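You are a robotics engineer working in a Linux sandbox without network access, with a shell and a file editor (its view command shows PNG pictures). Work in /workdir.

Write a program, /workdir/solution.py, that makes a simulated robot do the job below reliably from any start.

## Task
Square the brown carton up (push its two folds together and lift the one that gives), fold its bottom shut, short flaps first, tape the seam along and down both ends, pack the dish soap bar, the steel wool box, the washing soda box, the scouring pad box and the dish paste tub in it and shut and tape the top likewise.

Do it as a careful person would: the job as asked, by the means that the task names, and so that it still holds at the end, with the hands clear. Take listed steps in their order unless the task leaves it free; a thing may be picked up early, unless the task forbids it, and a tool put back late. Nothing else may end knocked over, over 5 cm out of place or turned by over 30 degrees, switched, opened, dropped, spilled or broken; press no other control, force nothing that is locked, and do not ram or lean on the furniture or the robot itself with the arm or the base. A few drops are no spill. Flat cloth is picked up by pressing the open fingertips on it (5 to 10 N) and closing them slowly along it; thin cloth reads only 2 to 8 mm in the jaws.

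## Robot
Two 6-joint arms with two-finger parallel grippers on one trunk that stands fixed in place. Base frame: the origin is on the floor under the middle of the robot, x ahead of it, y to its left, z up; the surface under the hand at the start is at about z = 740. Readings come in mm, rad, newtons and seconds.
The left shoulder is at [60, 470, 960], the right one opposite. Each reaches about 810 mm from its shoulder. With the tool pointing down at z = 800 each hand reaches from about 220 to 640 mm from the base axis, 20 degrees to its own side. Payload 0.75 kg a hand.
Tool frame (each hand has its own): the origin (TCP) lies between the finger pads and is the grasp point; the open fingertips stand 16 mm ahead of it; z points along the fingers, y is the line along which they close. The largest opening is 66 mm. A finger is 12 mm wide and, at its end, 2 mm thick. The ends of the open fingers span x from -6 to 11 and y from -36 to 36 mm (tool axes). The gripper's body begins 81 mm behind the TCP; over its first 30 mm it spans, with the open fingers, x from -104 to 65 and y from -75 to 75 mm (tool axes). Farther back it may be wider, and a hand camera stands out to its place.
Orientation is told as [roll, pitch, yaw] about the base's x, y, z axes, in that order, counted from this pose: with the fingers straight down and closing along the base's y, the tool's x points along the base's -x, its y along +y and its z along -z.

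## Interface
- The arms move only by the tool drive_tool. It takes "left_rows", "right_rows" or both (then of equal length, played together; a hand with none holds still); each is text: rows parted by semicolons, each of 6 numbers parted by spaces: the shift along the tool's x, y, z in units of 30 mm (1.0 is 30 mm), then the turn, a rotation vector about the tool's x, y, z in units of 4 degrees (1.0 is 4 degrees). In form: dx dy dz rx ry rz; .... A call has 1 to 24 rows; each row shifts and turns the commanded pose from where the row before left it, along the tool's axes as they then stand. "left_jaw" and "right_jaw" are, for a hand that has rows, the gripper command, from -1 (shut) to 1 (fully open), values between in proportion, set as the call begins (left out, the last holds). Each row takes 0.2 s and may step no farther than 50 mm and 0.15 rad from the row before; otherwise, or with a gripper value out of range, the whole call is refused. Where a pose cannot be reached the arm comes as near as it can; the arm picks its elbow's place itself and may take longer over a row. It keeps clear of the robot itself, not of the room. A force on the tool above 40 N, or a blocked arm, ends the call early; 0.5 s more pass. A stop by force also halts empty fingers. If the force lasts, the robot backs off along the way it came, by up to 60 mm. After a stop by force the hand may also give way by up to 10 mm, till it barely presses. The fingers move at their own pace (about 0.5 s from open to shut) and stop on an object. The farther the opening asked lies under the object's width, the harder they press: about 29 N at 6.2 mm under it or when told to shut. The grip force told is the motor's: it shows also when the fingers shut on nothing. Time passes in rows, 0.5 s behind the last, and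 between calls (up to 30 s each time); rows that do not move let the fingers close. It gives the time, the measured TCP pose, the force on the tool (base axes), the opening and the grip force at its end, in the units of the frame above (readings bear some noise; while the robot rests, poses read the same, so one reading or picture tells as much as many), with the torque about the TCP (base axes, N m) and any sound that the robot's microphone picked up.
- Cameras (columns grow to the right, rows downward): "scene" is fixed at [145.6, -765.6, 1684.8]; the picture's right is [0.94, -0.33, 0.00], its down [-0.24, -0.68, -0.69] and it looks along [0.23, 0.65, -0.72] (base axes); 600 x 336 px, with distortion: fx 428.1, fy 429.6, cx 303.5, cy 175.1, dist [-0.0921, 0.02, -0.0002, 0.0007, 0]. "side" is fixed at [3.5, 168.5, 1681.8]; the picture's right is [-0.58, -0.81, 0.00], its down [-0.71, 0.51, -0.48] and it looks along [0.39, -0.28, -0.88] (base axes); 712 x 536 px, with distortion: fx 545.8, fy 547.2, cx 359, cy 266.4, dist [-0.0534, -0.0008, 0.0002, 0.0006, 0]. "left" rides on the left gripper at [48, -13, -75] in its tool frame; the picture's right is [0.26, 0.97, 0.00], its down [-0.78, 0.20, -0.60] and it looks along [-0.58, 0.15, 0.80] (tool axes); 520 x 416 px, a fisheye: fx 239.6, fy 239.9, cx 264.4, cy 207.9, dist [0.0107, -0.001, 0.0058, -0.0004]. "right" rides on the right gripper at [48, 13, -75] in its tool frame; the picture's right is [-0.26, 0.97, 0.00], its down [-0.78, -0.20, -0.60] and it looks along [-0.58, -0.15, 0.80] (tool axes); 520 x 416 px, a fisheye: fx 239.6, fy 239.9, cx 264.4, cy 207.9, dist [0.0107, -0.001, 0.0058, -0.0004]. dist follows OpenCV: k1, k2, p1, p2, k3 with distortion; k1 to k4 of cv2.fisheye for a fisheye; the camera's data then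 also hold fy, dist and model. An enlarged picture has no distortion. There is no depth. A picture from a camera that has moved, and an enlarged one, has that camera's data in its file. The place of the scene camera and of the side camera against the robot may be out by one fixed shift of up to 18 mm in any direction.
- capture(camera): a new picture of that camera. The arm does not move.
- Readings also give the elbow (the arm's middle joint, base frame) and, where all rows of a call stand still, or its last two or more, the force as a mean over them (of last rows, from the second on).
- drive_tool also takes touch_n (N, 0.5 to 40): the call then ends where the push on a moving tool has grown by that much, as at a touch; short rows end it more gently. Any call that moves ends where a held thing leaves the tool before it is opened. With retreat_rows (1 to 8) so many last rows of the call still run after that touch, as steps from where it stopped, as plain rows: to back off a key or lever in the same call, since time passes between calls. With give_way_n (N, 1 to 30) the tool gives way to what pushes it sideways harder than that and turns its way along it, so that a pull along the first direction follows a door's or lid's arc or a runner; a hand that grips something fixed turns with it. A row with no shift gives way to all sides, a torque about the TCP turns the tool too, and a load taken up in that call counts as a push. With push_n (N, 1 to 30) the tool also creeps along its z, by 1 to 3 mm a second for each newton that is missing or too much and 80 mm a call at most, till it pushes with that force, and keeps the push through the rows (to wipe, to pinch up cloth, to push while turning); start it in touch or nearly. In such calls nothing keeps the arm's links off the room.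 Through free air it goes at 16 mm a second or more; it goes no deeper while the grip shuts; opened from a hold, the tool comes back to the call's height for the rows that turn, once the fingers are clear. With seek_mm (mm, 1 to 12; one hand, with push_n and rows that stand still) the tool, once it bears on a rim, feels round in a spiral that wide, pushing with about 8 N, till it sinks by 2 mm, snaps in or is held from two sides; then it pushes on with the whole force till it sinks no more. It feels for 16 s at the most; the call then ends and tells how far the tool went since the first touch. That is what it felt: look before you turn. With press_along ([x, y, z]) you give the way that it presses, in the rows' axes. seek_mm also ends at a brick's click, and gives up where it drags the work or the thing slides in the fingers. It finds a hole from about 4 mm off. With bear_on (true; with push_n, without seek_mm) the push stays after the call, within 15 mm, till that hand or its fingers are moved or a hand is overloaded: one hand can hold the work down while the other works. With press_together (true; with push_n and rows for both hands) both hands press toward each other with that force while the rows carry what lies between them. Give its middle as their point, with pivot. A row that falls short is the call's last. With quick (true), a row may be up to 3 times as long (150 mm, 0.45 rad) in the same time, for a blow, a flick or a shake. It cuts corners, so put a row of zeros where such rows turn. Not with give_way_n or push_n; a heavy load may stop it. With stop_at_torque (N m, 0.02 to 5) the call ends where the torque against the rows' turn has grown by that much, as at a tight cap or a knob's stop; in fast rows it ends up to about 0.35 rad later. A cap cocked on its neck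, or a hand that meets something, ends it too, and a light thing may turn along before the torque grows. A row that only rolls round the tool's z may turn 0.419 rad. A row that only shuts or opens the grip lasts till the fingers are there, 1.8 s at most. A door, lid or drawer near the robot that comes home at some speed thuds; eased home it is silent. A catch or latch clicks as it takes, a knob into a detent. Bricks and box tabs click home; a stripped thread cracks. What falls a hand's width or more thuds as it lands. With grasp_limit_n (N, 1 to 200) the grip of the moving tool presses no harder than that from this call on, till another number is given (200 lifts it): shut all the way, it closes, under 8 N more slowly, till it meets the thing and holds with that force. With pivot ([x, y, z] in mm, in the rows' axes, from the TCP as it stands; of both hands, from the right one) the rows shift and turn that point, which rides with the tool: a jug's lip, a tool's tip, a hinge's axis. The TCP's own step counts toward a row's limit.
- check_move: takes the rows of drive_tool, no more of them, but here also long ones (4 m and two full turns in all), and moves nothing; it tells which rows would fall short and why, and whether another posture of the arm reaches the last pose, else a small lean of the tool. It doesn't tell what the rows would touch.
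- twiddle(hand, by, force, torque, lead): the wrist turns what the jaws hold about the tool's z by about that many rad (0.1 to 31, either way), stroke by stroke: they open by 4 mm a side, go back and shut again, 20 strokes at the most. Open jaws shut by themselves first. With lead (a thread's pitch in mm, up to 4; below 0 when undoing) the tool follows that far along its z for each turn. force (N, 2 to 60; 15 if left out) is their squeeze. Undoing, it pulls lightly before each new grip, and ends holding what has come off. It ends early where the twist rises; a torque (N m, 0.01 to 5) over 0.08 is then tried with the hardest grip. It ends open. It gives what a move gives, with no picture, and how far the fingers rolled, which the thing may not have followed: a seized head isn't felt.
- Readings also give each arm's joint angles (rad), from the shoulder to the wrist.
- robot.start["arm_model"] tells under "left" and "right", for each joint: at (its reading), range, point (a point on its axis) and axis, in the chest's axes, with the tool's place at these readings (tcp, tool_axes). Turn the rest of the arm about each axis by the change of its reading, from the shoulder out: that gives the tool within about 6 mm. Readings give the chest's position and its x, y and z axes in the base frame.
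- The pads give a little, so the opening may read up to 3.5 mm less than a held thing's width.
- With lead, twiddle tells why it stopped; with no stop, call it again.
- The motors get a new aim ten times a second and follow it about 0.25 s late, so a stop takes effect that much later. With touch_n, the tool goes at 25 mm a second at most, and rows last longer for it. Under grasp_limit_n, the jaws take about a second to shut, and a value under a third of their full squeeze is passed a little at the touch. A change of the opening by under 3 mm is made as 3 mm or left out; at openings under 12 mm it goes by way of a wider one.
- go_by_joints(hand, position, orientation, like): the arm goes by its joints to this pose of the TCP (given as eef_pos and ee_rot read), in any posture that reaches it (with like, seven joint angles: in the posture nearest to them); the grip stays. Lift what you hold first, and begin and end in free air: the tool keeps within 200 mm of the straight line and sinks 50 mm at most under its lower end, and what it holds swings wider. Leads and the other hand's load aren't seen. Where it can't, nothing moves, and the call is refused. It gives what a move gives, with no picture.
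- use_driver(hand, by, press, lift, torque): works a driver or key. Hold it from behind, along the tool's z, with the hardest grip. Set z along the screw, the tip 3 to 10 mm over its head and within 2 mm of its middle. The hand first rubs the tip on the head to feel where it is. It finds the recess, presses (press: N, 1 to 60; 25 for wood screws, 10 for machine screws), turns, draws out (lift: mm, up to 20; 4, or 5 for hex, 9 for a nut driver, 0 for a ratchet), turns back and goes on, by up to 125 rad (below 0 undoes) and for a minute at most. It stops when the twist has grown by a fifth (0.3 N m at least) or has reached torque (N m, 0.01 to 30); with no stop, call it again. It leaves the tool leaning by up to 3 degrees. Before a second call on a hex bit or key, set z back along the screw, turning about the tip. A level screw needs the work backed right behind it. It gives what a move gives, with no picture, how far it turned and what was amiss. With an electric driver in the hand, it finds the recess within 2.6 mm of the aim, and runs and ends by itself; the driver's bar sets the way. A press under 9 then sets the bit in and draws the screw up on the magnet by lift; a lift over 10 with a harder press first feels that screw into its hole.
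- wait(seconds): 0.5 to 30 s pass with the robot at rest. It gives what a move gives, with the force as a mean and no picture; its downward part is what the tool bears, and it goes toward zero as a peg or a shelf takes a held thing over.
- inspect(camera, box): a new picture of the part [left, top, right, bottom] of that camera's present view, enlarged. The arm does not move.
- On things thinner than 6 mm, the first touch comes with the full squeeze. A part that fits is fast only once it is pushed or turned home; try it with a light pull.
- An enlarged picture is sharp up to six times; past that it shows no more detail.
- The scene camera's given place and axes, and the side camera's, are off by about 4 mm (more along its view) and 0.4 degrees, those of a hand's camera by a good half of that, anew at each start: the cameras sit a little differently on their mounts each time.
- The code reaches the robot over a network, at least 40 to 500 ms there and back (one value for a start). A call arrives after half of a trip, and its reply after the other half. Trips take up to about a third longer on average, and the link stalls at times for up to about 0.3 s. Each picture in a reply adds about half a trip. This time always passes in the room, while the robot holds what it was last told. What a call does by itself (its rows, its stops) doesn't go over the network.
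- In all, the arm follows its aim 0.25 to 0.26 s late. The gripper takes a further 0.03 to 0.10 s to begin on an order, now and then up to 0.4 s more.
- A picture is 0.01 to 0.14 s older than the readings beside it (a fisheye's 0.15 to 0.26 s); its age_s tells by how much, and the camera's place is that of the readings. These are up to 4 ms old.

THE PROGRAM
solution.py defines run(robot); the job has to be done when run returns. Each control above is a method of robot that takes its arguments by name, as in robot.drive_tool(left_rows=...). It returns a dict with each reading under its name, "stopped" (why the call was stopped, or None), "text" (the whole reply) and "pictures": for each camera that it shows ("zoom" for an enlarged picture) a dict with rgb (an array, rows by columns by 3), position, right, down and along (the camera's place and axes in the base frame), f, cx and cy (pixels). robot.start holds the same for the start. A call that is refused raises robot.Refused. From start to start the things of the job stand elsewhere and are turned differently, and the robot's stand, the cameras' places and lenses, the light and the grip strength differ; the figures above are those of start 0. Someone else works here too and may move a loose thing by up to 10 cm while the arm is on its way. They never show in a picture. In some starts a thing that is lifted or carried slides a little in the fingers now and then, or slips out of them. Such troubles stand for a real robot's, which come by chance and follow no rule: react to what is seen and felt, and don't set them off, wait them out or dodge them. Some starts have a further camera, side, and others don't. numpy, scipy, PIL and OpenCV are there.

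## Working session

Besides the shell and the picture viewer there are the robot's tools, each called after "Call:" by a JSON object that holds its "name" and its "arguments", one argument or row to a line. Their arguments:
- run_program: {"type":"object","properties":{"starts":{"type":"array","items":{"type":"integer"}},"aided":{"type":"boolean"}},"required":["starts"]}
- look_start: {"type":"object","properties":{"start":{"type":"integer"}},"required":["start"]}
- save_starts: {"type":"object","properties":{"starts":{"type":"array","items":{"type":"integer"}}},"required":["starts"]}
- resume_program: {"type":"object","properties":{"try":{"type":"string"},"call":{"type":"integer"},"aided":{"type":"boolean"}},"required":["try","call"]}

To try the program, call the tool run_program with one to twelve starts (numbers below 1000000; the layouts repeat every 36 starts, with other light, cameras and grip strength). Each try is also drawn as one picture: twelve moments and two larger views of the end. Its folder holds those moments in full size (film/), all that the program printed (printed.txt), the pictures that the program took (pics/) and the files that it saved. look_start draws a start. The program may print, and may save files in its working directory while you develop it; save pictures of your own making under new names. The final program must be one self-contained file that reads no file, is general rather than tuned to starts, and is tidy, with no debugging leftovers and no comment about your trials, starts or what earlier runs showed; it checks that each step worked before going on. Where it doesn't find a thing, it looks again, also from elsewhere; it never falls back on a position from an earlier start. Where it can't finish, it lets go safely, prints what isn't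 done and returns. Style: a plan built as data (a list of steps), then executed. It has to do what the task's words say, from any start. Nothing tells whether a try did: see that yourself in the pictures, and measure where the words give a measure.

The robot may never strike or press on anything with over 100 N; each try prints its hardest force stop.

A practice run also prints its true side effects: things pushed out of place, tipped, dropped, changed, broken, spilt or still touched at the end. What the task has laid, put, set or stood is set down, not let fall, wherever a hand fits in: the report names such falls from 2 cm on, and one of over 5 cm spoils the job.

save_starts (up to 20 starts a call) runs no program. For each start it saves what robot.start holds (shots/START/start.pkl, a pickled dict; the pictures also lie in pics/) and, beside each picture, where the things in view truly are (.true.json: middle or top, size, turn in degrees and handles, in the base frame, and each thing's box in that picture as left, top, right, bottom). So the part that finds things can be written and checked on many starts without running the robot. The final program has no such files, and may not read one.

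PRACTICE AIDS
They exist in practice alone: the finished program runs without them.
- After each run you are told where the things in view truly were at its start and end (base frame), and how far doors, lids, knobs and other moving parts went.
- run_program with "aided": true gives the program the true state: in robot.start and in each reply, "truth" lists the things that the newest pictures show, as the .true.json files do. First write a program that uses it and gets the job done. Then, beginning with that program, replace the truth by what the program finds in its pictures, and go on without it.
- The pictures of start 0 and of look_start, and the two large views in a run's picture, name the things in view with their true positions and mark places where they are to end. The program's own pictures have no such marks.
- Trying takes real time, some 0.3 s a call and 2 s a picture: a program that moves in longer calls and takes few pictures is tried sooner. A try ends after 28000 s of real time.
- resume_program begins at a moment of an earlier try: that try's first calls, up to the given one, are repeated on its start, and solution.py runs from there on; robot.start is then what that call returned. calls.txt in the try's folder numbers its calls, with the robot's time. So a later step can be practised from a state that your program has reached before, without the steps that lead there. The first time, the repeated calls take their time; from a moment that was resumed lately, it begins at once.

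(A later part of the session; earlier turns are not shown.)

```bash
        rig.go(hand, pushing(hand, start), *[pushing(hand, angle, 0, 7) for angle in np.arange(start + 12, 80, 13)],
               pushing(hand, 90, 0, 20), step=7, hold=1)
        job.note(hand + " folded")

    near = job.flaps[2]
    take_far_flap(job, job.station(TAPING_YAW))
    p, R, _ = rig.aim("left")
    rig.go("left", way(p + R @ TIP - 3 * Z, R, -10 * Z), hold=1)
    fold("right", max(0, near - 10))
    job.box = Spot(job.box.centre + job.box.across * (rig.lag("left") @ job.box.across), job.box.yaw)
    let_flap_go(job)
    job.see_box(job.box, (0, 90, 90, 90), ["left"])
    fold("left", 0)
    rig.go("left", on_lid(job, 40, 17, 7), on_lid(job, 42, -9, 9), on_lid(job, 42, -9, 2, 20), step=8, hold=1)
    rig.go("right", pushing("right", 90, -14), pushing("right", 60, -90), step=15)
    job.note("held")
    job.see_box(job.box, SHUT, ["right"])


def turn_over(job):
    """Squeeze the end walls between the fingertips, lift the carton and roll it half a turn."""
    rig = job.rig
    for _ in range(3):
        if job.box.near(job.station(90), 25, 12):
            break
        slide_box(job, job.station(90), ON_FLAPS + BOARD, 6)
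        job.see_box(job.station(90), SHUT)
    start, goal = job.box, job.beside_goods(90, 18, 10)

    def squeezing(share, lift, gap=-2, newtons=10):
        spot = start.toward(goal, share)

        def stage(side):
            R = pointing(spot.yaw + 90 + 90 * side, 25) @ about_z(-side * np.radians(85 + 190 * share))
            return way(spot.at(side * (HALF_LENGTH + gap), 0, 828 + lift), R, -side * newtons * spot.along)
        return stage

    rig.both(squeezing(0, 130, 40, 0), squeezing(0, 0, 15, 0), jaws={"left": 0, "right": 0})
    rig.settle(*HANDS)
    rig.both(squeezing(0, 0, 2, 0), squeezing(0, 0), step=5, hold=1)
    job.note("squeezed")
    rig.both(squeezing(0, 40), step=10)
    rig.both(*[squeezing(share, 40) for share in np.linspace(0.1, 0.5, 5)], hold=1)
    job.note("half")
    rig.both(*[squeezing(share, 40) for share in np.linspace(0.6, 1, 5)], hold=3)
    job.note("rolled")
    rig.both(squeezing(1, 8), squeezing(1, -4), step=6, hold=1)
    rig.both(squeezing(1, -2, 10, 0), squeezing(1, 20, 40, 0), squeezing(1, 150, 60, 0), step=20)
    job.hinge = ON_BOTTOM
    job.see_box(goal, UPRIGHT)
EOF
cat > src/n_gun.py <<'EOF'


# ---------------------------------------------------------------- the tape gun

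END_GRIP, MID_GRIP = -165, -113                        # places along the handle
HANGING = vec(520, -170, 1080)


def on_handle(gun, s, dip, lift=0):
    return way(gun.at(s, HANDLE_SIDE, 768 + lift), pointing(gun.yaw, dip))


def see_gun(job, guess, hand="right"):
    job.gun = job.eyes.gun(guess, hand, job.hinge + 110 if job.hinge else 860)


def drag(rig, hand, touch, slide, R, newtons):
    """Press a fingertip on a thing's top and slide the thing over the table."""
    back = 110 * Z - 60 * unit(at_height(R[:, 2], 0))
    rig.go(hand, way(touch + back, R), way(touch + 25 * Z, R), jaw=0)
    rig.settle(hand)
    rig.go(hand, way(touch + 3 * Z, R), way(touch - 2 * Z, R, -newtons * Z), step=6, hold=1)
    rig.go(hand, way(touch - 2 * Z + slide, R, newtons * (0.5 * unit(slide) - Z)), step=6, hold=1)
    rig.go(hand, way(touch + slide + 20 * Z, R), way(touch + slide + back, R), step=20)


def drag_gun(job, goal):
    """The left hand drags the gun by its hub, if it reaches that far."""
    arm, slide = job.rig.arms["left"], goal.centre - job.gun.centre
    offset = max((at_height(gun.centre - arm.shoulder, 0) for gun in (job.gun, goal)), key=np.linalg.norm)
    touch = job.gun.at(0, 0, 797) - unit(offset) * np.clip(np.linalg.norm(offset) - 730, 0, 28)
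    R = on_edge(bearing(offset), 46)
    if not all(arm.reaches(way(place, R), 588) for place in (touch, touch + slide)):
        return False
    job.rig.park("right")
    drag(job.rig, "left", touch, slide, R, 7)
    see_gun(job, goal, "left")
    job.rig.park("left")
    return True


def draw_gun_nearer(job):
    """Where the right hand cannot get round the handle, the left drags the gun toward it."""
    def beyond(gun):
        return np.hypot(*(gun.at(HANDLE_END, HANDLE_SIDE, 0) - job.rig.arms["right"].shoulder)[:2]) - 705

    for _ in range(3):
        goal = job.gun
        while beyond(goal) > 0:
            goal = Spot(goal.centre - (vec(4, 1, 0) if goal.centre[0] > 610 else 4 * Y), goal.yaw)
        if beyond(job.gun) < 15 or not drag_gun(job, goal):
            return


def swing_handle(job, yaw):
    """Hook a finger round the end of the handle and swing the gun about its roll."""
    rig, gun, side = job.rig, job.gun, np.sign(job.gun.yaw - yaw)

    def hooked(angle, slack=0, lift=0):
        corner = Spot(gun.centre, angle).at(HANDLE_END, HANDLE_SIDE - 10 * side, 772 + lift)
        for ease in np.linspace(0, 1, 11):
            azimuth, dip = min(angle, 62) - 24 * ease, 48 - 16 * ease
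            if side < 0:
                azimuth = min(angle, 70) - 20 * ease
            waypoint = way(corner + 12 * heading(azimuth if side > 0 else angle) + side * (31 - slack) * heading(azimuth + 90),
                           pointing(azimuth, dip))
            if rig.arms["right"].reaches(waypoint, 572 + 16 * ease):
                break
        return waypoint

    rig.go("right", shifted(hooked(gun.yaw, 10), vec(-40, -40, 110)), hooked(gun.yaw, 10, 35), jaw=66)
    rig.settle("right")
    rig.go("right", hooked(gun.yaw, 10), step=10)
    rig.go("right", *[hooked(angle) for angle in np.linspace(gun.yaw, yaw, 6)], step=8, hold=1)
    job.note("swung", at=gun.at(-60, 0, 780))
    rig.go("right", hooked(yaw, 15), shifted(hooked(yaw, 15), vec(-25, -25, 90)), step=20)
    see_gun(job, Spot(gun.centre, yaw))


def take_handle(job, s, dip):
    rig, gun = job.rig, job.gun
    rig.go("right", shifted(on_handle(gun, s, dip), 130 * Z - 50 * gun.along), on_handle(gun, s, dip, 35), jaw=56)
    rig.settle("right")
    rig.go("right", on_handle(gun, s, dip), step=10)
    rig.settle("right")
    rig.grip("right", 0)
    job.note("gripped", at=gun.at(-60, 0, 780))


def let_handle_go(job):
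    p, R, _ = job.rig.aim("right")
    job.rig.go("right", (p, R, NO_PUSH), jaw=56, hold=2)
    job.rig.go("right", (p + 45 * Z - 15 * R[:, 2], R, NO_PUSH), (p + 120 * Z - 60 * R[:, 2], R, NO_PUSH), step=20)


def handle_dip(job, gun, s):
    """The steepest dip at which the right hand reaches that place on the handle, if any."""
    return next((dip for dip in range(48, 35, -2) if job.rig.arms["right"].reaches(on_handle(gun, s, dip), 580)), None)


def slide_gun(job, goal):
    """Take the gun by the end of its handle and slide it over the table."""
    start = job.gun
    take_handle(job, END_GRIP, handle_dip(job, start, END_GRIP))
    stages = [start.toward(goal, share) for share in np.linspace(0.25, 1, 4)]
    job.rig.go("right", *[on_handle(gun, END_GRIP, handle_dip(job, gun, END_GRIP) or 36, 2) for gun in stages],
               step=8, spin=3, hold=1)
    let_handle_go(job)
    see_gun(job, goal)


def lay_gun_ready(job):
    """Bring the gun to lie so that the right hand can take the middle of its handle."""
    arm = job.rig.arms["right"]
    see_gun(job, job.gun)
    for _ in range(6):
        gun = job.gun
        if gun.yaw < 72 and arm.reaches(on_handle(gun, MID_GRIP, 47), 578):
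            return
        if gun.yaw < 72 and handle_dip(job, gun, END_GRIP):
            while not arm.reaches(on_handle(gun, MID_GRIP, 47), 566):
                gun = Spot(gun.at(-4, 0, 0), gun.yaw)
            slide_gun(job, gun)
        else:
            swing_handle(job, min(62, gun.yaw - 8))
    raise Trouble("the tape gun could not be brought within reach")


def make_gun_ready(job):
    lay_gun_ready(job)
    job.rig.park()


def take_gun(job):
    """Lift the gun by its handle and let it swing plumb between the fingers."""
    rig = job.rig
    lay_gun_ready(job)
    take_handle(job, MID_GRIP, 47)
    gun = job.gun
    grip, pivot = gun.at(MID_GRIP, HANDLE_SIDE, 0), gun.local(rig.tip("right", TIP - 3 * Z))
    rig.go("right", way(grip + 880 * Z, pointing(gun.yaw, 47), 3 * Z),
           way(grip + 990 * Z - 20 * gun.along, pointing(gun.yaw - 5, 42), 5 * Z),
           way(HANGING, pointing(55, 24), 5 * Z), step=10, spin=3, hold=3)
    rig.grip("right", 0, grasp_limit_n=14)
    rig.wait(1.5)
    rig.grip("right", 0, grasp_limit_n=200)
    R = rig.pose("right")[1]
    down = unit(R.T @ -Z * [1, 0, 1])
    axes = np.c_[down, Y, np.cross(down, Y)]
    job.held = job.eyes.held_gun(TIP - 3 * Z - axes @ vec(pivot[0], HANDLE_SIDE, pivot[2]), axes)
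    job.note("plumb", at=HANGING - 100 * Z)


def rolling(job, s, z, lean, forward=0, up=0):
    """A waypoint with the held gun's roller on the lane, the handle leaning forward and the roller pushing so."""
    lane, (origin, axes) = job.lane(), job.held
    along = -Z * cos(lean) - lane.along * sin(lean)
    R = np.c_[along, np.cross(lane.across, along), lane.across] @ axes.T
    p, R, push = way(lane.at(s, 0, job.hinge + z), R, forward * lane.along + (up + 1) * Z, origin + axes @ ROLLER)
    return p, R, push + wrench(R, origin + axes @ GUN_WEIGHT_AT, 5 * Z)


def tape_seam(job):
    """Roll the gun up the near end wall, along the seam and down the far end wall, and tear the tape off."""
    rig = job.rig

    def roll(*stages, step=5, hold=1):
        rig.go("right", *[rolling(job, *stage) for stage in stages], step=step, spin=3, hold=hold)
        job.note("roll %d %d" % stages[-1][:2], at=job.lane().at(stages[-1][0], 0, job.hinge + 40))

    rig.go("right", shifted(rig.aim("right"), (job.hinge + 275 - HANGING[2]) * Z), rolling(job, -60, 60, 5),
           rolling(job, -140, 40, 5), rolling(job, -135, -58, 5), step=15, spin=3, hold=2)
    roll((-120, -58, 5), (-108, -58, 5, 6), hold=2)
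    roll((-108, 0, 5, 6, 2), (-108, 14, 5, 4, 2))
    roll((-100, 18, 6, 3), (-85, 16, 8, 2, -3), step=4)
    roll((-70, 14, 10, 2, -7), (-30, 14, 10, 2, -7))
    rig.go("left", on_lid(job, 42, -9, 12), on_lid(job, 30, 48, 12), on_lid(job, 30, 50, 2, 22), step=10, hold=1)
    roll((30, 14, 30, 2, -7), (85, 14, 50, 2, -7), step=6)
    roll((103, 12, 56, 0, -5), (112, 6, 58, -2, -4), (112, -4, 60, -5, -2), step=4)
    roll((108, -15, 60, -6, -2), (108, -60, 60, -6, -2))
    roll((114, -60, 45, -4), (125, -60, 32, -2))
    roll((160, -55, 25), step=8)
    rig.go("right", rolling(job, 175, 0, 10), step=12, spin=3)
    rig.go("left", on_lid(job, 30, 50, 20), on_lid(job, 0, 150, 120), step=20)
    rig.park("left")
    job.flaps = SHUT


def lay_gun_down(job):
    """Stand the gun on its roller and let it lean over till it lies where it was taken."""
    rig, gun = job.rig, job.gun
    origin, axes = job.held
    length = np.linalg.norm((origin + axes @ ROLLER - TIP) * [1, 0, 1])
    hang = np.degrees(np.arctan2(axes[2, 0], axes[0, 0]))

    def lowering(ahead, height, dip, carried):
        return way(gun.at(MID_GRIP + ahead, HANDLE_SIDE, height), pointing(gun.yaw, dip), carried * Z)

    def leaning(tilt):
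        return TABLE + 10 + length * cos(tilt) + 25 * sin(tilt)

    rig.go("right", lowering(-20, TABLE + length + 70, hang, 5), lowering(35, TABLE + length + 45, hang - 22, 5), step=12, spin=3)
    job.note("tilted", at=gun.at(-20, 0, 850))
    rig.go("right", lowering(45, leaning(24), hang - 20, 4), step=6, spin=3, hold=1)
    job.note("standing", at=gun.at(-20, 0, 850))
    rig.go("right", lowering(0, leaning(42), 10, 3), step=6, spin=3, hold=1)
    job.note("leaning", at=gun.at(-20, 0, 850))
    rig.go("right", lowering(0, 850, 28, 3), lowering(0, 800, 42, 3), lowering(0, 768, 47, 1), step=7, spin=3, hold=2)
    job.note("lying", at=gun.at(-20, 0, 800))
    let_handle_go(job)
    job.held = None
    see_gun(job, gun)


def put_gun_back(job):
    """Slide and swing the lying gun back to where it was found."""
    home = job.gun_home
    for _ in range(3):
        gun = job.gun
        back = Spot(home.centre, gun.yaw)
        goal = next((gun.toward(back, share) for share in np.linspace(1, 0, 11)
                     if handle_dip(job, gun.toward(back, share), END_GRIP)), gun)
        if gun.yaw < 75 and not gun.near(goal, 15, 90):
            slide_gun(job, goal)
        if abs(job.gun.yaw - home.yaw) > 10:
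            swing_handle(job, home.yaw)
        if not job.gun.near(home, 25, 90):
            drag_gun(job, Spot(home.centre, job.gun.yaw))
        if job.gun.near(home, 28, 14):
            return job.rig.park()
    raise Trouble("the tape gun is not quite back in its place")
EOF
cat > src/o_pack.py <<'EOF'


# ---------------------------------------------------------------- the goods
# The hand fits into the carton only near its middle, leaning back, with its fingers closing along the seam.

FLOOR = TABLE + 2 * BOARD
CARRY_HEIGHT = 975


def grip_point(good):
    """How far beyond the middle of a good, and how far below its top, the fingers take it."""
    return (0, 14) if good.is_round else (good.size[0] / 2 - 14, 10)


def taking(good, spot, azimuth, lift=0):
    ahead, down = grip_point(good)
    return way(at_height(spot.centre, TABLE + good.size[2] - down + lift) + ahead * heading(azimuth),
               pointing(azimuth, 70 if good.is_round else 58))


def in_box(box, s, t, z, dip):
    return way(box.at(s, -t, z), pointing(box.yaw - 90, dip))


def place_for_packing(job):
    """Bring the carton to where the right hand reaches into it."""
    arm = job.rig.arms["right"]
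    places = [job.box] + [job.beside_goods(yaw, 15, 0) for yaw in (90, 165)]
    bring_box(job, next((box for box in places if arm.reaches(in_box(box, 17, 46, 830, 62), 580)), places[-1]))


def pick(job, good):
    """Take one of the goods off the table, drawing it nearer first if need be."""
    rig, arm = job.rig, job.rig.arms["right"]
    for _ in range(6):
        others = solids(standing_carton(job.hinge, UPRIGHT), job.box) + solids(gun_bulk(), job.gun)
        others += [solid for other, spot in job.goods.items() if other is not good for solid in solids(other.shape(), spot)]
        spot = job.eyes.good(good, job.goods[good], others) if good in job.goods else None
        if not spot:
            job.goods.update(job.eyes.goods([good], others, 960))
            continue
        job.goods[good] = spot
        outward = bearing(spot.centre - arm.shoulder)
        azimuth = outward if good.is_round else outward + wrap(spot.yaw - outward - 10, 180) + 10
        nearer = next(mm for mm in range(0, 400, 5) if arm.reaches(shifted(taking(good, spot, azimuth, 30), -mm * heading(outward)), 578))
        if nearer:
            slide, top = -(nearer + 15) * heading(outward), at_height(spot.centre, TABLE + good.size[2] + 2)
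            drag(rig, "right", top, slide, on_edge(outward, 48), 4)
            job.goods[good] = Spot(spot.centre + slide, spot.yaw)
            continue
        back = -45 * heading(outward)
        rig.go("right", shifted(taking(good, spot, azimuth, 100), back), taking(good, spot, azimuth, 25), jaw=66)
        rig.settle("right")
        rig.go("right", taking(good, spot, azimuth), step=8)
        rig.settle("right")
        rig.grip("right", 0)
        job.note("taken", at=spot.at(0, 0, 800))
        if abs(rig.opening("right") - good.size[1] + 1.5) < 5:
            rig.go("right", taking(good, spot, azimuth, 45), shifted(taking(good, spot, azimuth, 120), back), step=15)
            del job.goods[good]
            return
        rig.grip("right", 66)
        rig.go("right", shifted(taking(good, spot, azimuth, 100), back))
    raise Trouble(f"the {good.name} could not be picked up")


def pack(job, good, s, below=None, end=0):
    """Set one of the goods down at s along the seam, on the floor or on another, and push it to an end (1 left, -1 right)."""
    rig = job.rig
    pick(job, good)
    job.see_box(job.box, job.flaps, ["left"])
    box, top = job.box, FLOOR + good.size[2] + (below.size[2] if below else 0)
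    z = top - grip_point(good)[1]
    t, dip, entry = (31, 73, 76) if good.is_round else (46, 61, 68)
    rig.go("right", shifted(in_box(box, s, t, CARRY_HEIGHT, dip), -130 * Y), in_box(box, s, t - 4, CARRY_HEIGHT, dip), step=22, spin=6)
    rig.go("right", in_box(box, s, t - 4, 900, entry), step=15, spin=4)
    rig.settle("right")
    job.note("over box")
    rig.go("right", in_box(box, s, t - 4, 850, entry), in_box(box, s, t, z + 15, dip), in_box(box, s, t, z, dip), step=8, spin=3, hold=1)
    job.note("down")
    rig.grip("right", min(66, good.size[1] + 12))
    if end:
        behind, ahead = s - end * (good.size[1] / 2 + 10), end * (97 - good.size[1] - 37)
        rig.go("right", in_box(box, s, t, top + 10, dip), step=10, hold=1)
        rig.go("right", in_box(box, behind, t, top + 10, dip), jaw=0, step=10, hold=2)
        rig.go("right", in_box(box, behind, t, z + 2, dip), step=8, hold=1)
        job.note("behind")
        for share in (0.33, 0.67, 1):
            rig.go("right", in_box(box, behind + share * (ahead - behind), t, z + 2, dip), jaw=66 * share, step=5)
        job.note("pushed")
        s = ahead - 5 * end
    rig.go("right", in_box(box, s, t, z + 25, dip), in_box(box, s, t - 4, 860, entry), step=12)
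    rig.go("right", in_box(box, s, t - 4, 950, entry), shifted(in_box(box, s, t, CARRY_HEIGHT, dip), -130 * Y))


def place_for_closing(job):
    job.see_box(job.box, job.flaps)
    bring_box(job, Spot(vec(375, 10), 90))
EOF
cat > src/z_plan.py <<'EOF'


# ---------------------------------------------------------------- the plan

PLAN = [
    ("look the table over", survey),
    ("line the flat carton up", line_up),
    ("draw the tape gun nearer", draw_gun_nearer),
    ("square the carton up", square_up),
    ("stand it bottom up", stand_bottom_up),
    ("fold the short bottom flaps", fold_short_flaps),
    ("lay the tape gun ready", make_gun_ready),
    ("fold the long bottom flaps", fold_long_flaps),
    ("take the tape gun", take_gun),
    ("tape the bottom", tape_seam),
    ("lay the tape gun down", lay_gun_down),
    ("turn the carton over", turn_over),
    ("place it for packing", place_for_packing),
    ("pack the dish soap bar", pack, SOAP, 17, None, 1),
    ("pack the washing soda box", pack, SODA, -17, None, -1),
    ("pack the steel wool box", pack, WOOL, -10),
    ("pack the scouring pad box", pack, PADS, -17, WOOL, -1),
    ("pack the dish paste tub", pack, TUB, -5, WOOL),
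    ("place the carton for closing", place_for_closing),
    ("fold the short top flaps", fold_short_flaps_on_goods),
    ("fold the long top flaps", fold_long_flaps),
    ("take the tape gun again", take_gun),
    ("tape the top", tape_seam),
    ("lay the tape gun down again", lay_gun_down),
    ("put the tape gun back", put_gun_back),
]
EOF
python3 - <<'EOF'
s=open('/workdir/src/a_geometry.py').read()
s=s.replace('return np.array([self.along, self.across, Z]) @ (point - self.centre)','return (point - self.centre) @ np.c_[self.along, self.across, Z]')
open('/workdir/src/a_geometry.py','w').write(s)
s=open('/workdir/build.py').read()
s=s.replace(r"r'\n *self\.note\(.*\)(?=\n)'",r"r'\n *(self|job)\.note\(.*\)(?=\n)'")
open('/workdir/build.py','w').write(s)
EOF
cat > dry.py <<'EOF'
"""offline dry run: python3 dry.py [layouts...]  (-v: all warnings; -s a:b step range to report)"""
import sys
exec(open('/workdir/off.py').read())
from collections import defaultdict
L=pickle.load(open('/workdir/layouts.pkl','rb')); ST=pickle.load(open('/workdir/shots/20/start.pkl','rb'))
def box_pts(x0,x1,y0,y1,d0,d1,sp=12):
    ax=[np.linspace(a,b,max(2,int(abs(b-a)/sp)+1)) for a,b in ((x0,x1),(y0,y1),(16-d0,16-d1))]; P=np.stack(np.meshgrid(*ax),-1).reshape(-1,3)
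    on=sum((P[:,i]==ax[i][0])|(P[:,i]==ax[i][-1]) for i in range(3)); return P[on>=2] if sp<20 else P[on>=1]
PARTS={'rail':box_pts(-30,30,-75,75,92,120),'bigcam':box_pts(-104,-60,-22,22,108,155),'cam':box_pts(45,65,-24,24,88,108),'body':box_pts(-30,30,-30,30,120,230,20)}
def depth(P,prism):
    ring,other=prism; cap=np.cross(ring[1]-ring[0],ring[2]-ring[1]); n=np.vstack([np.cross(np.roll(ring,-1,axis=0)-ring,other-ring),cap,cap]); a=np.vstack([ring,ring[0],other[0]])
    n*=np.sign(((a-(ring+other).mean(0)/2)*n).sum(1))[:,None]; n/=np.linalg.norm(n,axis=1)[:,None]; d=P@n.T-(a*n).sum(1); return np.where(d.max(1)>0,np.linalg.norm(np.maximum(d,0),axis=1) if len(n)==6 else d.max(1),d.max(1)).min()
class World: pass
class DryRig(Rig):
    def __init__(s):
        s.arms={h:Arm(h,ST) for h in HANDS}; s.now=dict(ST); s.t=0; s.jaw={h:66 for h in HANDS}; s.sounds=''; s.width=None
        for h in HANDS: Rig.take_over(s,h)
    def angles(s,h): return s.arms[h].aim_q if s.arms[h].aim_q is not None else Rig.angles(s,h)
    def opening(s,h): return max(s.jaw[h],s.width or 2)
    def wait(s,t): s.t+=t
    def settle(s,*h,**k): s.t+=1.2
    def play(s,rows,jaws,options):
        n=len(next(iter(rows.values()))); s.t+=n*.2+.8*-(-n//24); s.jaw.update(jaws); import inspect as I; line=next(f'{f.filename.split("/")[-1][0]}{f.lineno}' for f in I.stack(0) if f.filename.split('/')[-1][0] in 'mnog')
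        for i in range(n):
            for h in rows:
                a=s.arms[h]; w,q,a.way=rows[h][i]; dq=abs(q-a.aim_q).max(); a.aim_q=q; a.push=w[2]; p,R=w[:2]; wr=p-a.hand*R[:,2]-a.shoulder
                for k,v in (('far',580-np.linalg.norm(wr)),('near',np.hypot(*wr[:2])-190),('room',(a.room(q)-.02)*100),('q4',(abs(q[4])-.12)*100),('dq',(.5-dq)*100)): warn(h[0],k+(str(np.argmin(np.minimum(q-a.limits[:,0],a.limits[:,1]-q))) if k=='room' else ''),v,line)
            if CLEAR and (i%2==0 or i==n-1): s.clear(rows,line)
        return True
    def clear(s,hands,line):
        j=W.job; obs={'beam':[block(vec(60,0,796),vec(200,1200,76))],'table':[block(vec(W.near+400,W.left-600,720),vec(800,1200,40))]}
        if j.gun and not j.held: obs['gun']=solids(gun_bulk()[:2],j.gun); obs['leaf']=[block(vec(W.hub[0]+135,W.hub[1]-30,900),vec(60,420,320))]
        if j.hinge and W.label not in ('turn the carton over',): obs['box']=solids(standing_carton(j.hinge,W.flaps(j)),j.box)
        obs['goods']=[b for g,sp in j.goods.items() for b in solids(g.shape(),sp)]
        cl={}
        for h in HANDS: p,R=s.aim(h)[:2]; cl[h]={k:p+P@R.T for k,P in PARTS.items()}
        if j.held:
            p,R=s.aim('right')[:2]; 
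            if 'lay' not in W.label: cl['right']['roll']=p+(j.held[0]+corners_of(gun_bulk()[:1])@j.held[1].T)@R.T
        for h in hands:
            for k,P in cl[h].items():
                c=P.mean(0)
                for name,S in obs.items():
                    for b in S:
                        if (np.maximum(b.min((0,1))-P.max(0),P.min(0)-b.max((0,1)))).max()<8: warn(h[0],k+'-'+name,depth(P,b)-4,line)
        A,B=(np.concatenate(list(cl[h].values())+[s.tip(h)[None]]) for h in HANDS)
        if np.linalg.norm(A.mean(0)-B.mean(0))<400:
            from scipy.spatial import cKDTree; warn('b','hands',cKDTree(A).query(B)[0].min()-30,line)
def warn(h,k,v,line):
    if v<0:
        key=(W.step,h,k,line); W.warn[key]=min(W.warn.get(key,0),v)
class DryEyes(Eyes):
    def picture(s,h): s.rig.t+=.2; return None
    def survey(s):
        s.from_aside(HANDS)
        for h in HANDS: s.look(h,WORK_AREA,ALL_ROUND); s.look(h,GUN_AREA,((25,45,250),(0,50,330))); s.rig.park(h)
        s.table_near,s.table_left=W.near,W.left; s.rig.t+=13; f=W.lay['flat']; return Spot(f[:2],f[2]),Spot(W.hub,W.lay['gunyaw'])
    def fit(s,name,views,model,colours,guess,*a): s.rig.t+=1.5; return Spot(guess[:2],guess[2]),guess[3:]
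    def held_gun(s,o,a): return o,a
    def goods(s,wanted,others,above=860):
        for x in (-130,120): s.look('right',GOODS_AREA+x*X,((0,70,300),(-40,55,280)),above)
        s.rig.t+=10; return {g:Spot(W.lay['goods'][g.name][:2],W.lay['goods'][g.name][2]) for g in wanted}
    def good(s,good,guess,others): s.look('right',guess.at(0,0,770),[(-25,58,220)],880); s.rig.width=good.size[1]-1; return guess
W=World(); CLEAR='-q' not in sys.argv
def flaps(j):
    if 'long' in W.label: return (90,90,90,90) if W.ops.get('folds') else (0,90,j.flaps[2],90)
    return (0,90,j.flaps[2] if 'top' not in W.label else 50,90) if 'short' in W.label else j.flaps
W.flaps=flaps
def traced(name):
    f=globals()[name]
    def g(*a,**k): W.ops[name]=W.ops.get(name,0)+1; W.log.append(name); return f(*a,**k)
    globals()[name]=g
for n in ('drag_gun','swing_handle','slide_gun','take_far_flap','drag'): traced(n)
Job.note=lambda j,tag,**k: W.ops.__setitem__('folds',1) if tag=='right folded' else None
def dry(lay,lo=0,hi=99,times=False):
    W.lay=L[lay]; W.hub=np.array(L[lay]['hub'])+[16,0]*0 if False else np.array(L[lay]['hub'],float); W.near,W.left=EDGES[lay]; W.warn={}; W.log=[]
    j=W.job=Job.__new__(Job); j.rig=DryRig(); j.eyes=DryEyes(j.rig); j.box=j.hinge=j.gun=j.gun_home=j.held=None; j.flaps=UPRIGHT; j.goods={}; info=[]
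    global CLEAR; want='-q' not in sys.argv
    for W.step,(W.label,f,*a) in enumerate(PLAN):
        if W.step>hi: break
        W.ops={}; t=j.rig.t; CLEAR=want and W.step>=lo
        try: f(j,*a)
        except Trouble as e: info.append(f'TROUBLE{W.step} {e}')
        if times: print(W.step,W.label,round(j.rig.t-t))
        if W.step in (7,12): info.append(f'box{W.step}={np.int32(j.box.centre[:2])},{j.box.yaw:.0f}')
        if W.step==6: info.append(f'ready={np.int32(j.gun.centre[:2]-W.hub)},{j.gun.yaw:.0f}')
        info+=[f'{W.step}:{k[:7]}'+(f'x{v}' if v>1 else '') for k,v in W.ops.items() if k!='folds' and (W.step,k) not in ((6,'swing_handle'),(7,'take_far_flap'),(20,'take_far_flap'),(24,'swing_handle'))or v>1]
    return j,info,{k:v for k,v in W.warn.items() if k[0]>=lo}
EDGES=pickle.load(open('/workdir/edges.pkl','rb'))
if __name__=='__main__':
    a=[x for x in sys.argv[1:] if not x.startswith('-') and ':' not in x]; lo,hi=next((map(int,x.split(':')) for x in sys.argv[1:] if ':' in x),(0,99)); lays=list(map(int,a)) or range(36)
    def one(l):
        j,info,w=dry(l,lo,hi,'-t' in sys.argv); return l,j.rig.t,info,w
    import multiprocessing as mp; ALL=defaultdict(dict)
    for l,t,info,w in mp.Pool(2).imap(one,lays) if len(lays)>1 else map(one,lays):
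        if '-i' in sys.argv or any('TROUBLE' in x for x in info): print(l,f't={t:.0f}',*info)
        for k,v in w.items(): ALL[k[:3]].setdefault(l,[0,set()]); ALL[k[:3]][l][0]=min(ALL[k[:3]][l][0],v); ALL[k[:3]][l][1].add(k[3])
    for k,d in sorted(ALL.items()):
        o=sorted(d,key=lambda l:d[l][0]); print(*k,f'n={len(d)}',' '.join(f'{l}:{d[l][0]:.0f}' for l in o[:4]),','.join(sorted(set().union(*[v[1] for v in d.values()]))))
EOF
cat > /tmp/t17.py <<'EOF'
import pickle,numpy as np,cv2
from lay import *
L=pickle.load(open('layouts.pkl','rb')); E={}
for s in range(36):
    st=pickle.load(open(f'shots/{s}/start.pkl','rb')); best={}
    for name in ('near','left'):
        tot=0
        for c in (st['pictures'][k] for k in ('side','scene') if k in st['pictures']):
            rgb=cv2.GaussianBlur(c['rgb'].astype(np.float32),(0,0),.8)+8; g=np.clip(np.log(rgb[...,1]/rgb[...,0])*8,0,1).astype(np.float32)
            def f(P): uv=project(c,P.reshape(-1,3)).reshape(*P.shape[:2],2).astype(np.float32); return cv2.remap(g,uv,None,cv2.INTER_LINEAR,borderValue=np.nan)
            if name=='near': v=np.array([170,220,270,320]); P=np.stack(np.meshgrid(v,np.arange(-500,150,10),740,indexing='ij'),-1)[:,:,0].astype(float); o=np.array([-22,0,0])
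            else: v=np.array([125,175,225,275,325,375,425]); P=np.stack(np.meshgrid(np.arange(290,720,10),v,740),-1)[:,:,0].astype(float); o=np.array([0,22,0])
            tot=tot+np.nansum(f(P-o)-f(P+o),1)
        best[name]=int(v[tot.argmax()])
    E[s]=(best['near'],best['left'])
print(E); pickle.dump(E,open('edges.pkl','wb'))
EOF
python3 /tmp/t17.py; time python3 dry.py 20 -t -i
```

```text
{0: (220, 325), 1: (270, 325), 2: (220, 325), 3: (270, 225), 4: (220, 175), 5: (320, 225), 6: (270, 275), 7: (220, 225), 8: (270, 325), 9: (220, 175), 10: (270, 325), 11: (270, 225), 12: (270, 275), 13: (270, 375), 14: (220, 375), 15: (270, 325), 16: (220, 275), 17: (270, 225), 18: (270, 325), 19: (220, 175), 20: (270, 225), 21: (220, 325), 22: (270, 225), 23: (220, 225), 24: (220, 425), 25: (220, 325), 26: (220, 275), 27: (270, 225), 28: (270, 225), 29: (270, 225), 30: (220, 275), 31: (220, 325), 32: (270, 225), 33: (270, 325), 34: (270, 325), 35: (270, 225)}
0 look the table over 93
1 line the flat carton up 15
2 draw the tape gun nearer 0
3 square the carton up 64
4 stand it bottom up 27
5 fold the short bottom flaps 32
6 lay the tape gun ready 22
7 fold the long bottom flaps 50
8 take the tape gun 26
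9 tape the bottom 63
10 lay the tape gun down 25
11 turn the carton over 48
12 place it for packing 0
13 pack the dish soap bar 44
14 pack the washing soda box 45
15 pack the steel wool box 36
16 pack the scouring pad box 42
17 pack the dish paste tub 33
18 place the carton for closing 5
19 fold the short top flaps 53
20 fold the long top flaps 50
21 take the tape gun again 26
22 tape the top 62
23 lay the tape gun down again 24
24 put the tape gun back 18
20 t=902 ready=[0 0],62 box7=[380  30],145 box12=[380  10],90
3 b hands n=1 20:-13 m114,m115,m117
5 b hands n=1 20:-12 m181,m184
7 b hands n=1 20:-14 m235,m236,m266
7 l far n=1 20:-5 m264
9 b hands n=1 20:-25 n168,n171,n177
13 r bigcam-box n=1 20:-3 o79,o81,o84,o86,o89
13 r far n=1 20:-17 o75,o76,o79,o93
14 r bigcam-box n=1 20:-3 o79,o81,o86,o89
14 r far n=1 20:-1 o93
15 r bigcam-box n=1 20:-0 o79,o81
15 r far n=1 20:-1 o93
16 r far n=1 20:-5 o93
17 r far n=1 20:-18 o75,o76,o93
19 b hands n=1 20:-0 m201
20 b hands n=1 20:-14 m235,m236,m266
22 b hands n=1 20:-25 n168,n171,n177
real	0m8.923s
user	0m9.039s
sys	0m0.092s
```

```bash
cd /workdir && ls -la src && wc -l src/*.py && cat build.py devtail.py
```

```text
total 112
drwxr-xr-x 2 agent agent  4096 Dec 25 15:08 .
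drwxr-xr-x 9 agent agent  4096 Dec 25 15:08 ..
-rw-r--r-- 1 agent agent  3085 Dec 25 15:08 a_geometry.py
-rw-r--r-- 1 agent agent  4980 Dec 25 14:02 b_arms.py
-rw-r--r-- 1 agent agent  8557 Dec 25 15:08 c_rig.py
-rw-r--r-- 1 agent agent  6948 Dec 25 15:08 d_shapes.py
-rw-r--r-- 1 agent agent  8819 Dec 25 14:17 e_views.py
-rw-r--r-- 1 agent agent  4849 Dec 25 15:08 f_calibrate.py
-rw-r--r-- 1 agent agent  8228 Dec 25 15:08 g_eyes.py
-rw-r--r-- 1 agent agent 14001 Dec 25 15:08 m_job.py
-rw-r--r-- 1 agent agent 10203 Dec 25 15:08 n_gun.py
-rw-r--r-- 1 agent agent  4822 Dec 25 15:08 o_pack.py
-rw-r--r-- 1 agent agent  1295 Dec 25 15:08 z_plan.py
  118 src/a_geometry.py
   97 src/b_arms.py
  186 src/c_rig.py
  152 src/d_shapes.py
  164 src/e_views.py
   80 src/f_calibrate.py
  150 src/g_eyes.py
  315 src/m_job.py
  231 src/n_gun.py
   98 src/o_pack.py
   31 src/z_plan.py
 1622 total
import sys,glob,argparse
ap=argparse.ArgumentParser(); ap.add_argument('mode',nargs='?',default='dev'); ap.add_argument('-r'); ap.add_argument('-u',type=int,default=99); ap.add_argument('-f',type=int); ap.add_argument('-t',action='store_true'); ap.add_argument('-q',action='store_true'); ap.add_argument('-x'); ap.add_argument('-n',type=int,default=0); ap.add_argument('-c',default='side')
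a=ap.parse_args()
s=''.join(open(f).read() for f in sorted(glob.glob('/workdir/src/*.py')))
if a.mode=='dev':
    r=None
    if a.r: t,c=a.r.split(':'); r=glob.glob(f'/workdir/runs/{t}*/state_{c}.pkl')[0]
    s+=f'\nRESUME={r!r}; UNTIL={a.u}; FIRST={a.f}; TRUTH={a.t}; NOTES={not a.q}; NOTEFROM={a.n}; EXTRA={a.x!r}; DEVCAM={a.c!r}\n'+open('/workdir/devtail.py').read()
else:
    import re
    s=re.sub(r'\n *(self|job)\.note\(.*\)(?=\n)','',s); s=re.sub(r'\n    def note\(self.*\n        pass\n','',s)
open('/workdir/solution.py','w').write(s); compile(s,'solution.py','exec'); print(len(s.split('\n')),'lines')


# ================================================================ DEV TAIL
import pickle, json, glob, traceback
np.set_printoptions(precision=1, suppress=True, linewidth=200)
import sys; sys.path.insert(0, '/workdir')
CAL20 = {'left': np.radians([-.9, .5, -.5, 2.2, -.3, -3.4]), 'right': np.radians([.3, .1, 0, -.5, -.3, .2])}
_call = Rig.call
def call(s, name, **k):
    try:
        r = _call(s, name, **k)
    except s.robot.Refused as e:
        print('  REFUSED', name, e); raise
    s.n = getattr(s, 'n', 0) + 1
    if r.get('truth'): s.truth = r['truth']; TRUTHS.append((s.n, r['truth']))
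    ex = [l for l in r['text'].split('\n') if not l.startswith(('t:', 'left_', 'right_', 'chest', 'left joints', 'right joints', 'truth', 'stops so far')) and 'of its own' not in l and l != 'taken' and l.strip()]
    if ex: print(f'  [{s.n}]', ' | '.join(ex)[:400])
    return r
Rig.call = call
_play = Rig.play
def play(s, rows, jaws, options):
    for h, rs in rows.items():
        a = s.arms[h]; Q = np.array([a.aim_q] + [r[1] for r in rs]); far = max(a.stretch(*r[0][:2]) for r in rs); room = min(a.room(q) for q in Q[1:]); m = abs(Q[1:, 4]).min(); dq = abs(np.diff(Q, axis=0)).max()
        near = min(np.hypot(*(r[0][0] - a.hand * r[0][1][:, 2] - a.shoulder)[:2]) for r in rs)
        if near < 200 or far > 585 or room < 0.03 or m < 0.15 or dq > 0.45: print(f'  IKWARN #{getattr(s,"n",0)+1} {h} near {near:.0f} far {far:.0f} room {room:.2f} q4 {m:.2f} dq {dq:.2f}', np.round(min(Q[1:], key=a.room), 2).tolist())
    return _play(s, rows, jaws, options)
Rig.play = play
def _proj(c, P):
    import lib; return lib.project(c, P)
def zoomat(rig, cam, P, size, name=None):
    cam = cam if cam in rig.cams else 'scene'
    c = rig.cams[cam]; uv = _proj(c, np.array([P]))[0]; d = (np.array(P) - c['position']) @ c['along']; H, W = c['rgb'].shape[:2]
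    w = min(W, max(size * c['f'] / d, W / 6)); h = w * H / W; x = np.clip(uv[0] - w / 2, 0, W - w); y = np.clip(uv[1] - h / 2, 0, H - h)
    r = rig.call('inspect', camera=cam, box=[int(v) for v in (x, y, x + w, y + h)]); cv2.imwrite(f'{rig.n:03d}_{name or cam}.png', r['pictures']['zoom']['rgb'][:, :, ::-1])
    return {t['name'].replace('brown carton ', ''): t for t in r.get('truth') or []}
def angles_of(T):
    nm = lambda n: ''.join({'left': 'L', 'right': 'R', 'front': 'F', 'back': 'K', 'top': 't', 'bottom': 'b', 'wall': 'w', 'flap': ''}[w] for w in n.split())
    return ' '.join(f"{nm(n)}={t['now']:.0f}" for n, t in sorted(T.items(), key=lambda x: x[0].split()[-2:][0] * ('flap' in x[0]) + x[0]) if 'now' in t and (abs(t['now']) > 2.5))
def true_box(T):
    c = lambda n: np.array(T[n]['centre']) if n in T else None
    F, K, L, R = c('brown carton'), c('back wall'), c('left wall'), c('right wall')
    if L is not None and R is not None: mid = (L + R) / 2
    elif F is not None and K is not None: mid = (F + K) / 2
    else: return None
    yaw = T['brown carton']['yaw'] if 'brown carton' in T else bearing(L - R)
    return mid, (yaw - 30) % 180 + 30
def note(job, tag, size=560, at=None, cam=None):
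    rig = job.rig
    if not NOTES or getattr(job, 'step', 99) < NOTEFROM: return
    T = zoomat(rig, cam or DEVCAM, job.box.at(0, 0, 850) if at is None else at, size, 'n_' + tag.replace(' ', '_')); b = true_box(T)
    print(f'#{rig.n} {tag}:', *[f"{h[0]}{rig.tip(h)} d{rig.pose(h)[0]-rig.aim(h)[0]} F{rig.force(h).round()}" for h in HANDS if np.linalg.norm(rig.aim(h)[0] - PARKED[h][0]) > 1], angles_of(T), *([f'box{b[0]} {b[1]:.0f} tilt{T.get("brown carton",{}).get("tilt")}'] if b else []))
    return T
Job.note = note
def eyenote(s, tag, views, *facts):
    print(f'   eyes #{s.rig.n} {tag}:', *[np.round(f, 2).tolist() for f in facts])
    if SAVE:
        for v in views:
            if not hasattr(v, 'saved'): v.saved = len(VIEWS); VIEWS.append(dict(hand=v.arm.name, angles=v.angles, pic=v.lens, table=v.table, errors=v.arm.errors))
        FINDS.append((tag, s.rig.n, [v.saved for v in views], facts)); pickle.dump(dict(views=VIEWS, finds=FINDS, truth=TRUTHS, start=s.rig.begin), open('seen.pkl', 'wb'))
Eyes.note = eyenote
VIEWS, FINDS, TRUTHS, SAVE = [], [], [], True
def dump(job, index):
    rig = job.rig
    pickle.dump(dict(index=index, job={k: v for k, v in job.__dict__.items() if k not in ('rig', 'eyes')}, rig={k: v for k, v in rig.__dict__.items() if k not in ('robot',)},
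                     eyes={k: v for k, v in job.eyes.__dict__.items() if k != 'rig'}), open(f'state_{rig.n}.pkl', 'wb'))
class _U(pickle.Unpickler):
    def find_class(s, m, n): return globals()[n] if n in globals() and isinstance(globals()[n], type) and not m.startswith('numpy') else super().find_class(m, n)
import types
_m = types.ModuleType('devsol'); sys.modules['devsol'] = _m
for _n, _c in list(globals().items()):
    if isinstance(_c, type) and _c.__module__ == Rig.__module__ and _c is not Rig: _c.__module__ = 'devsol'; setattr(_m, _n, _c)
def run(robot):
    first = 0
    if RESUME:
        st = _U(open(RESUME, 'rb')).load(); first = st['index']
        job = Job.__new__(Job); job.rig = Rig.__new__(Rig); job.eyes = Eyes.__new__(Eyes)
        job.__dict__.update(st['job']); job.rig.__dict__.update(st['rig']); job.eyes.__dict__.update(st['eyes']); job.rig.robot = robot; job.eyes.rig = job.rig
        if 'left_eef_pos' in robot.start: job.rig.now = robot.start
    else:
        job = Job(robot); job.rig.n = 0; job.rig.cams = dict(robot.start['pictures']); job.rig.begin = {k: v for k, v in robot.start.items() if k != 'pictures'}
    if FIRST is not None: first = FIRST
    if EXTRA: return exec(open(EXTRA).read(), dict(globals(), job=job, rig=job.rig))
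    for index, (label, action, *arguments) in enumerate(PLAN):
        if index < first: continue
        if index > UNTIL: break
        job.step = index
        try:
            action(job, *arguments)
        except Trouble as e:
            print('TROUBLE in', label, ':', e); break
        dump(job, index + 1); print(f'== {index} {label} done at call {job.rig.n} t={job.rig.now["t"]:.0f}')
```

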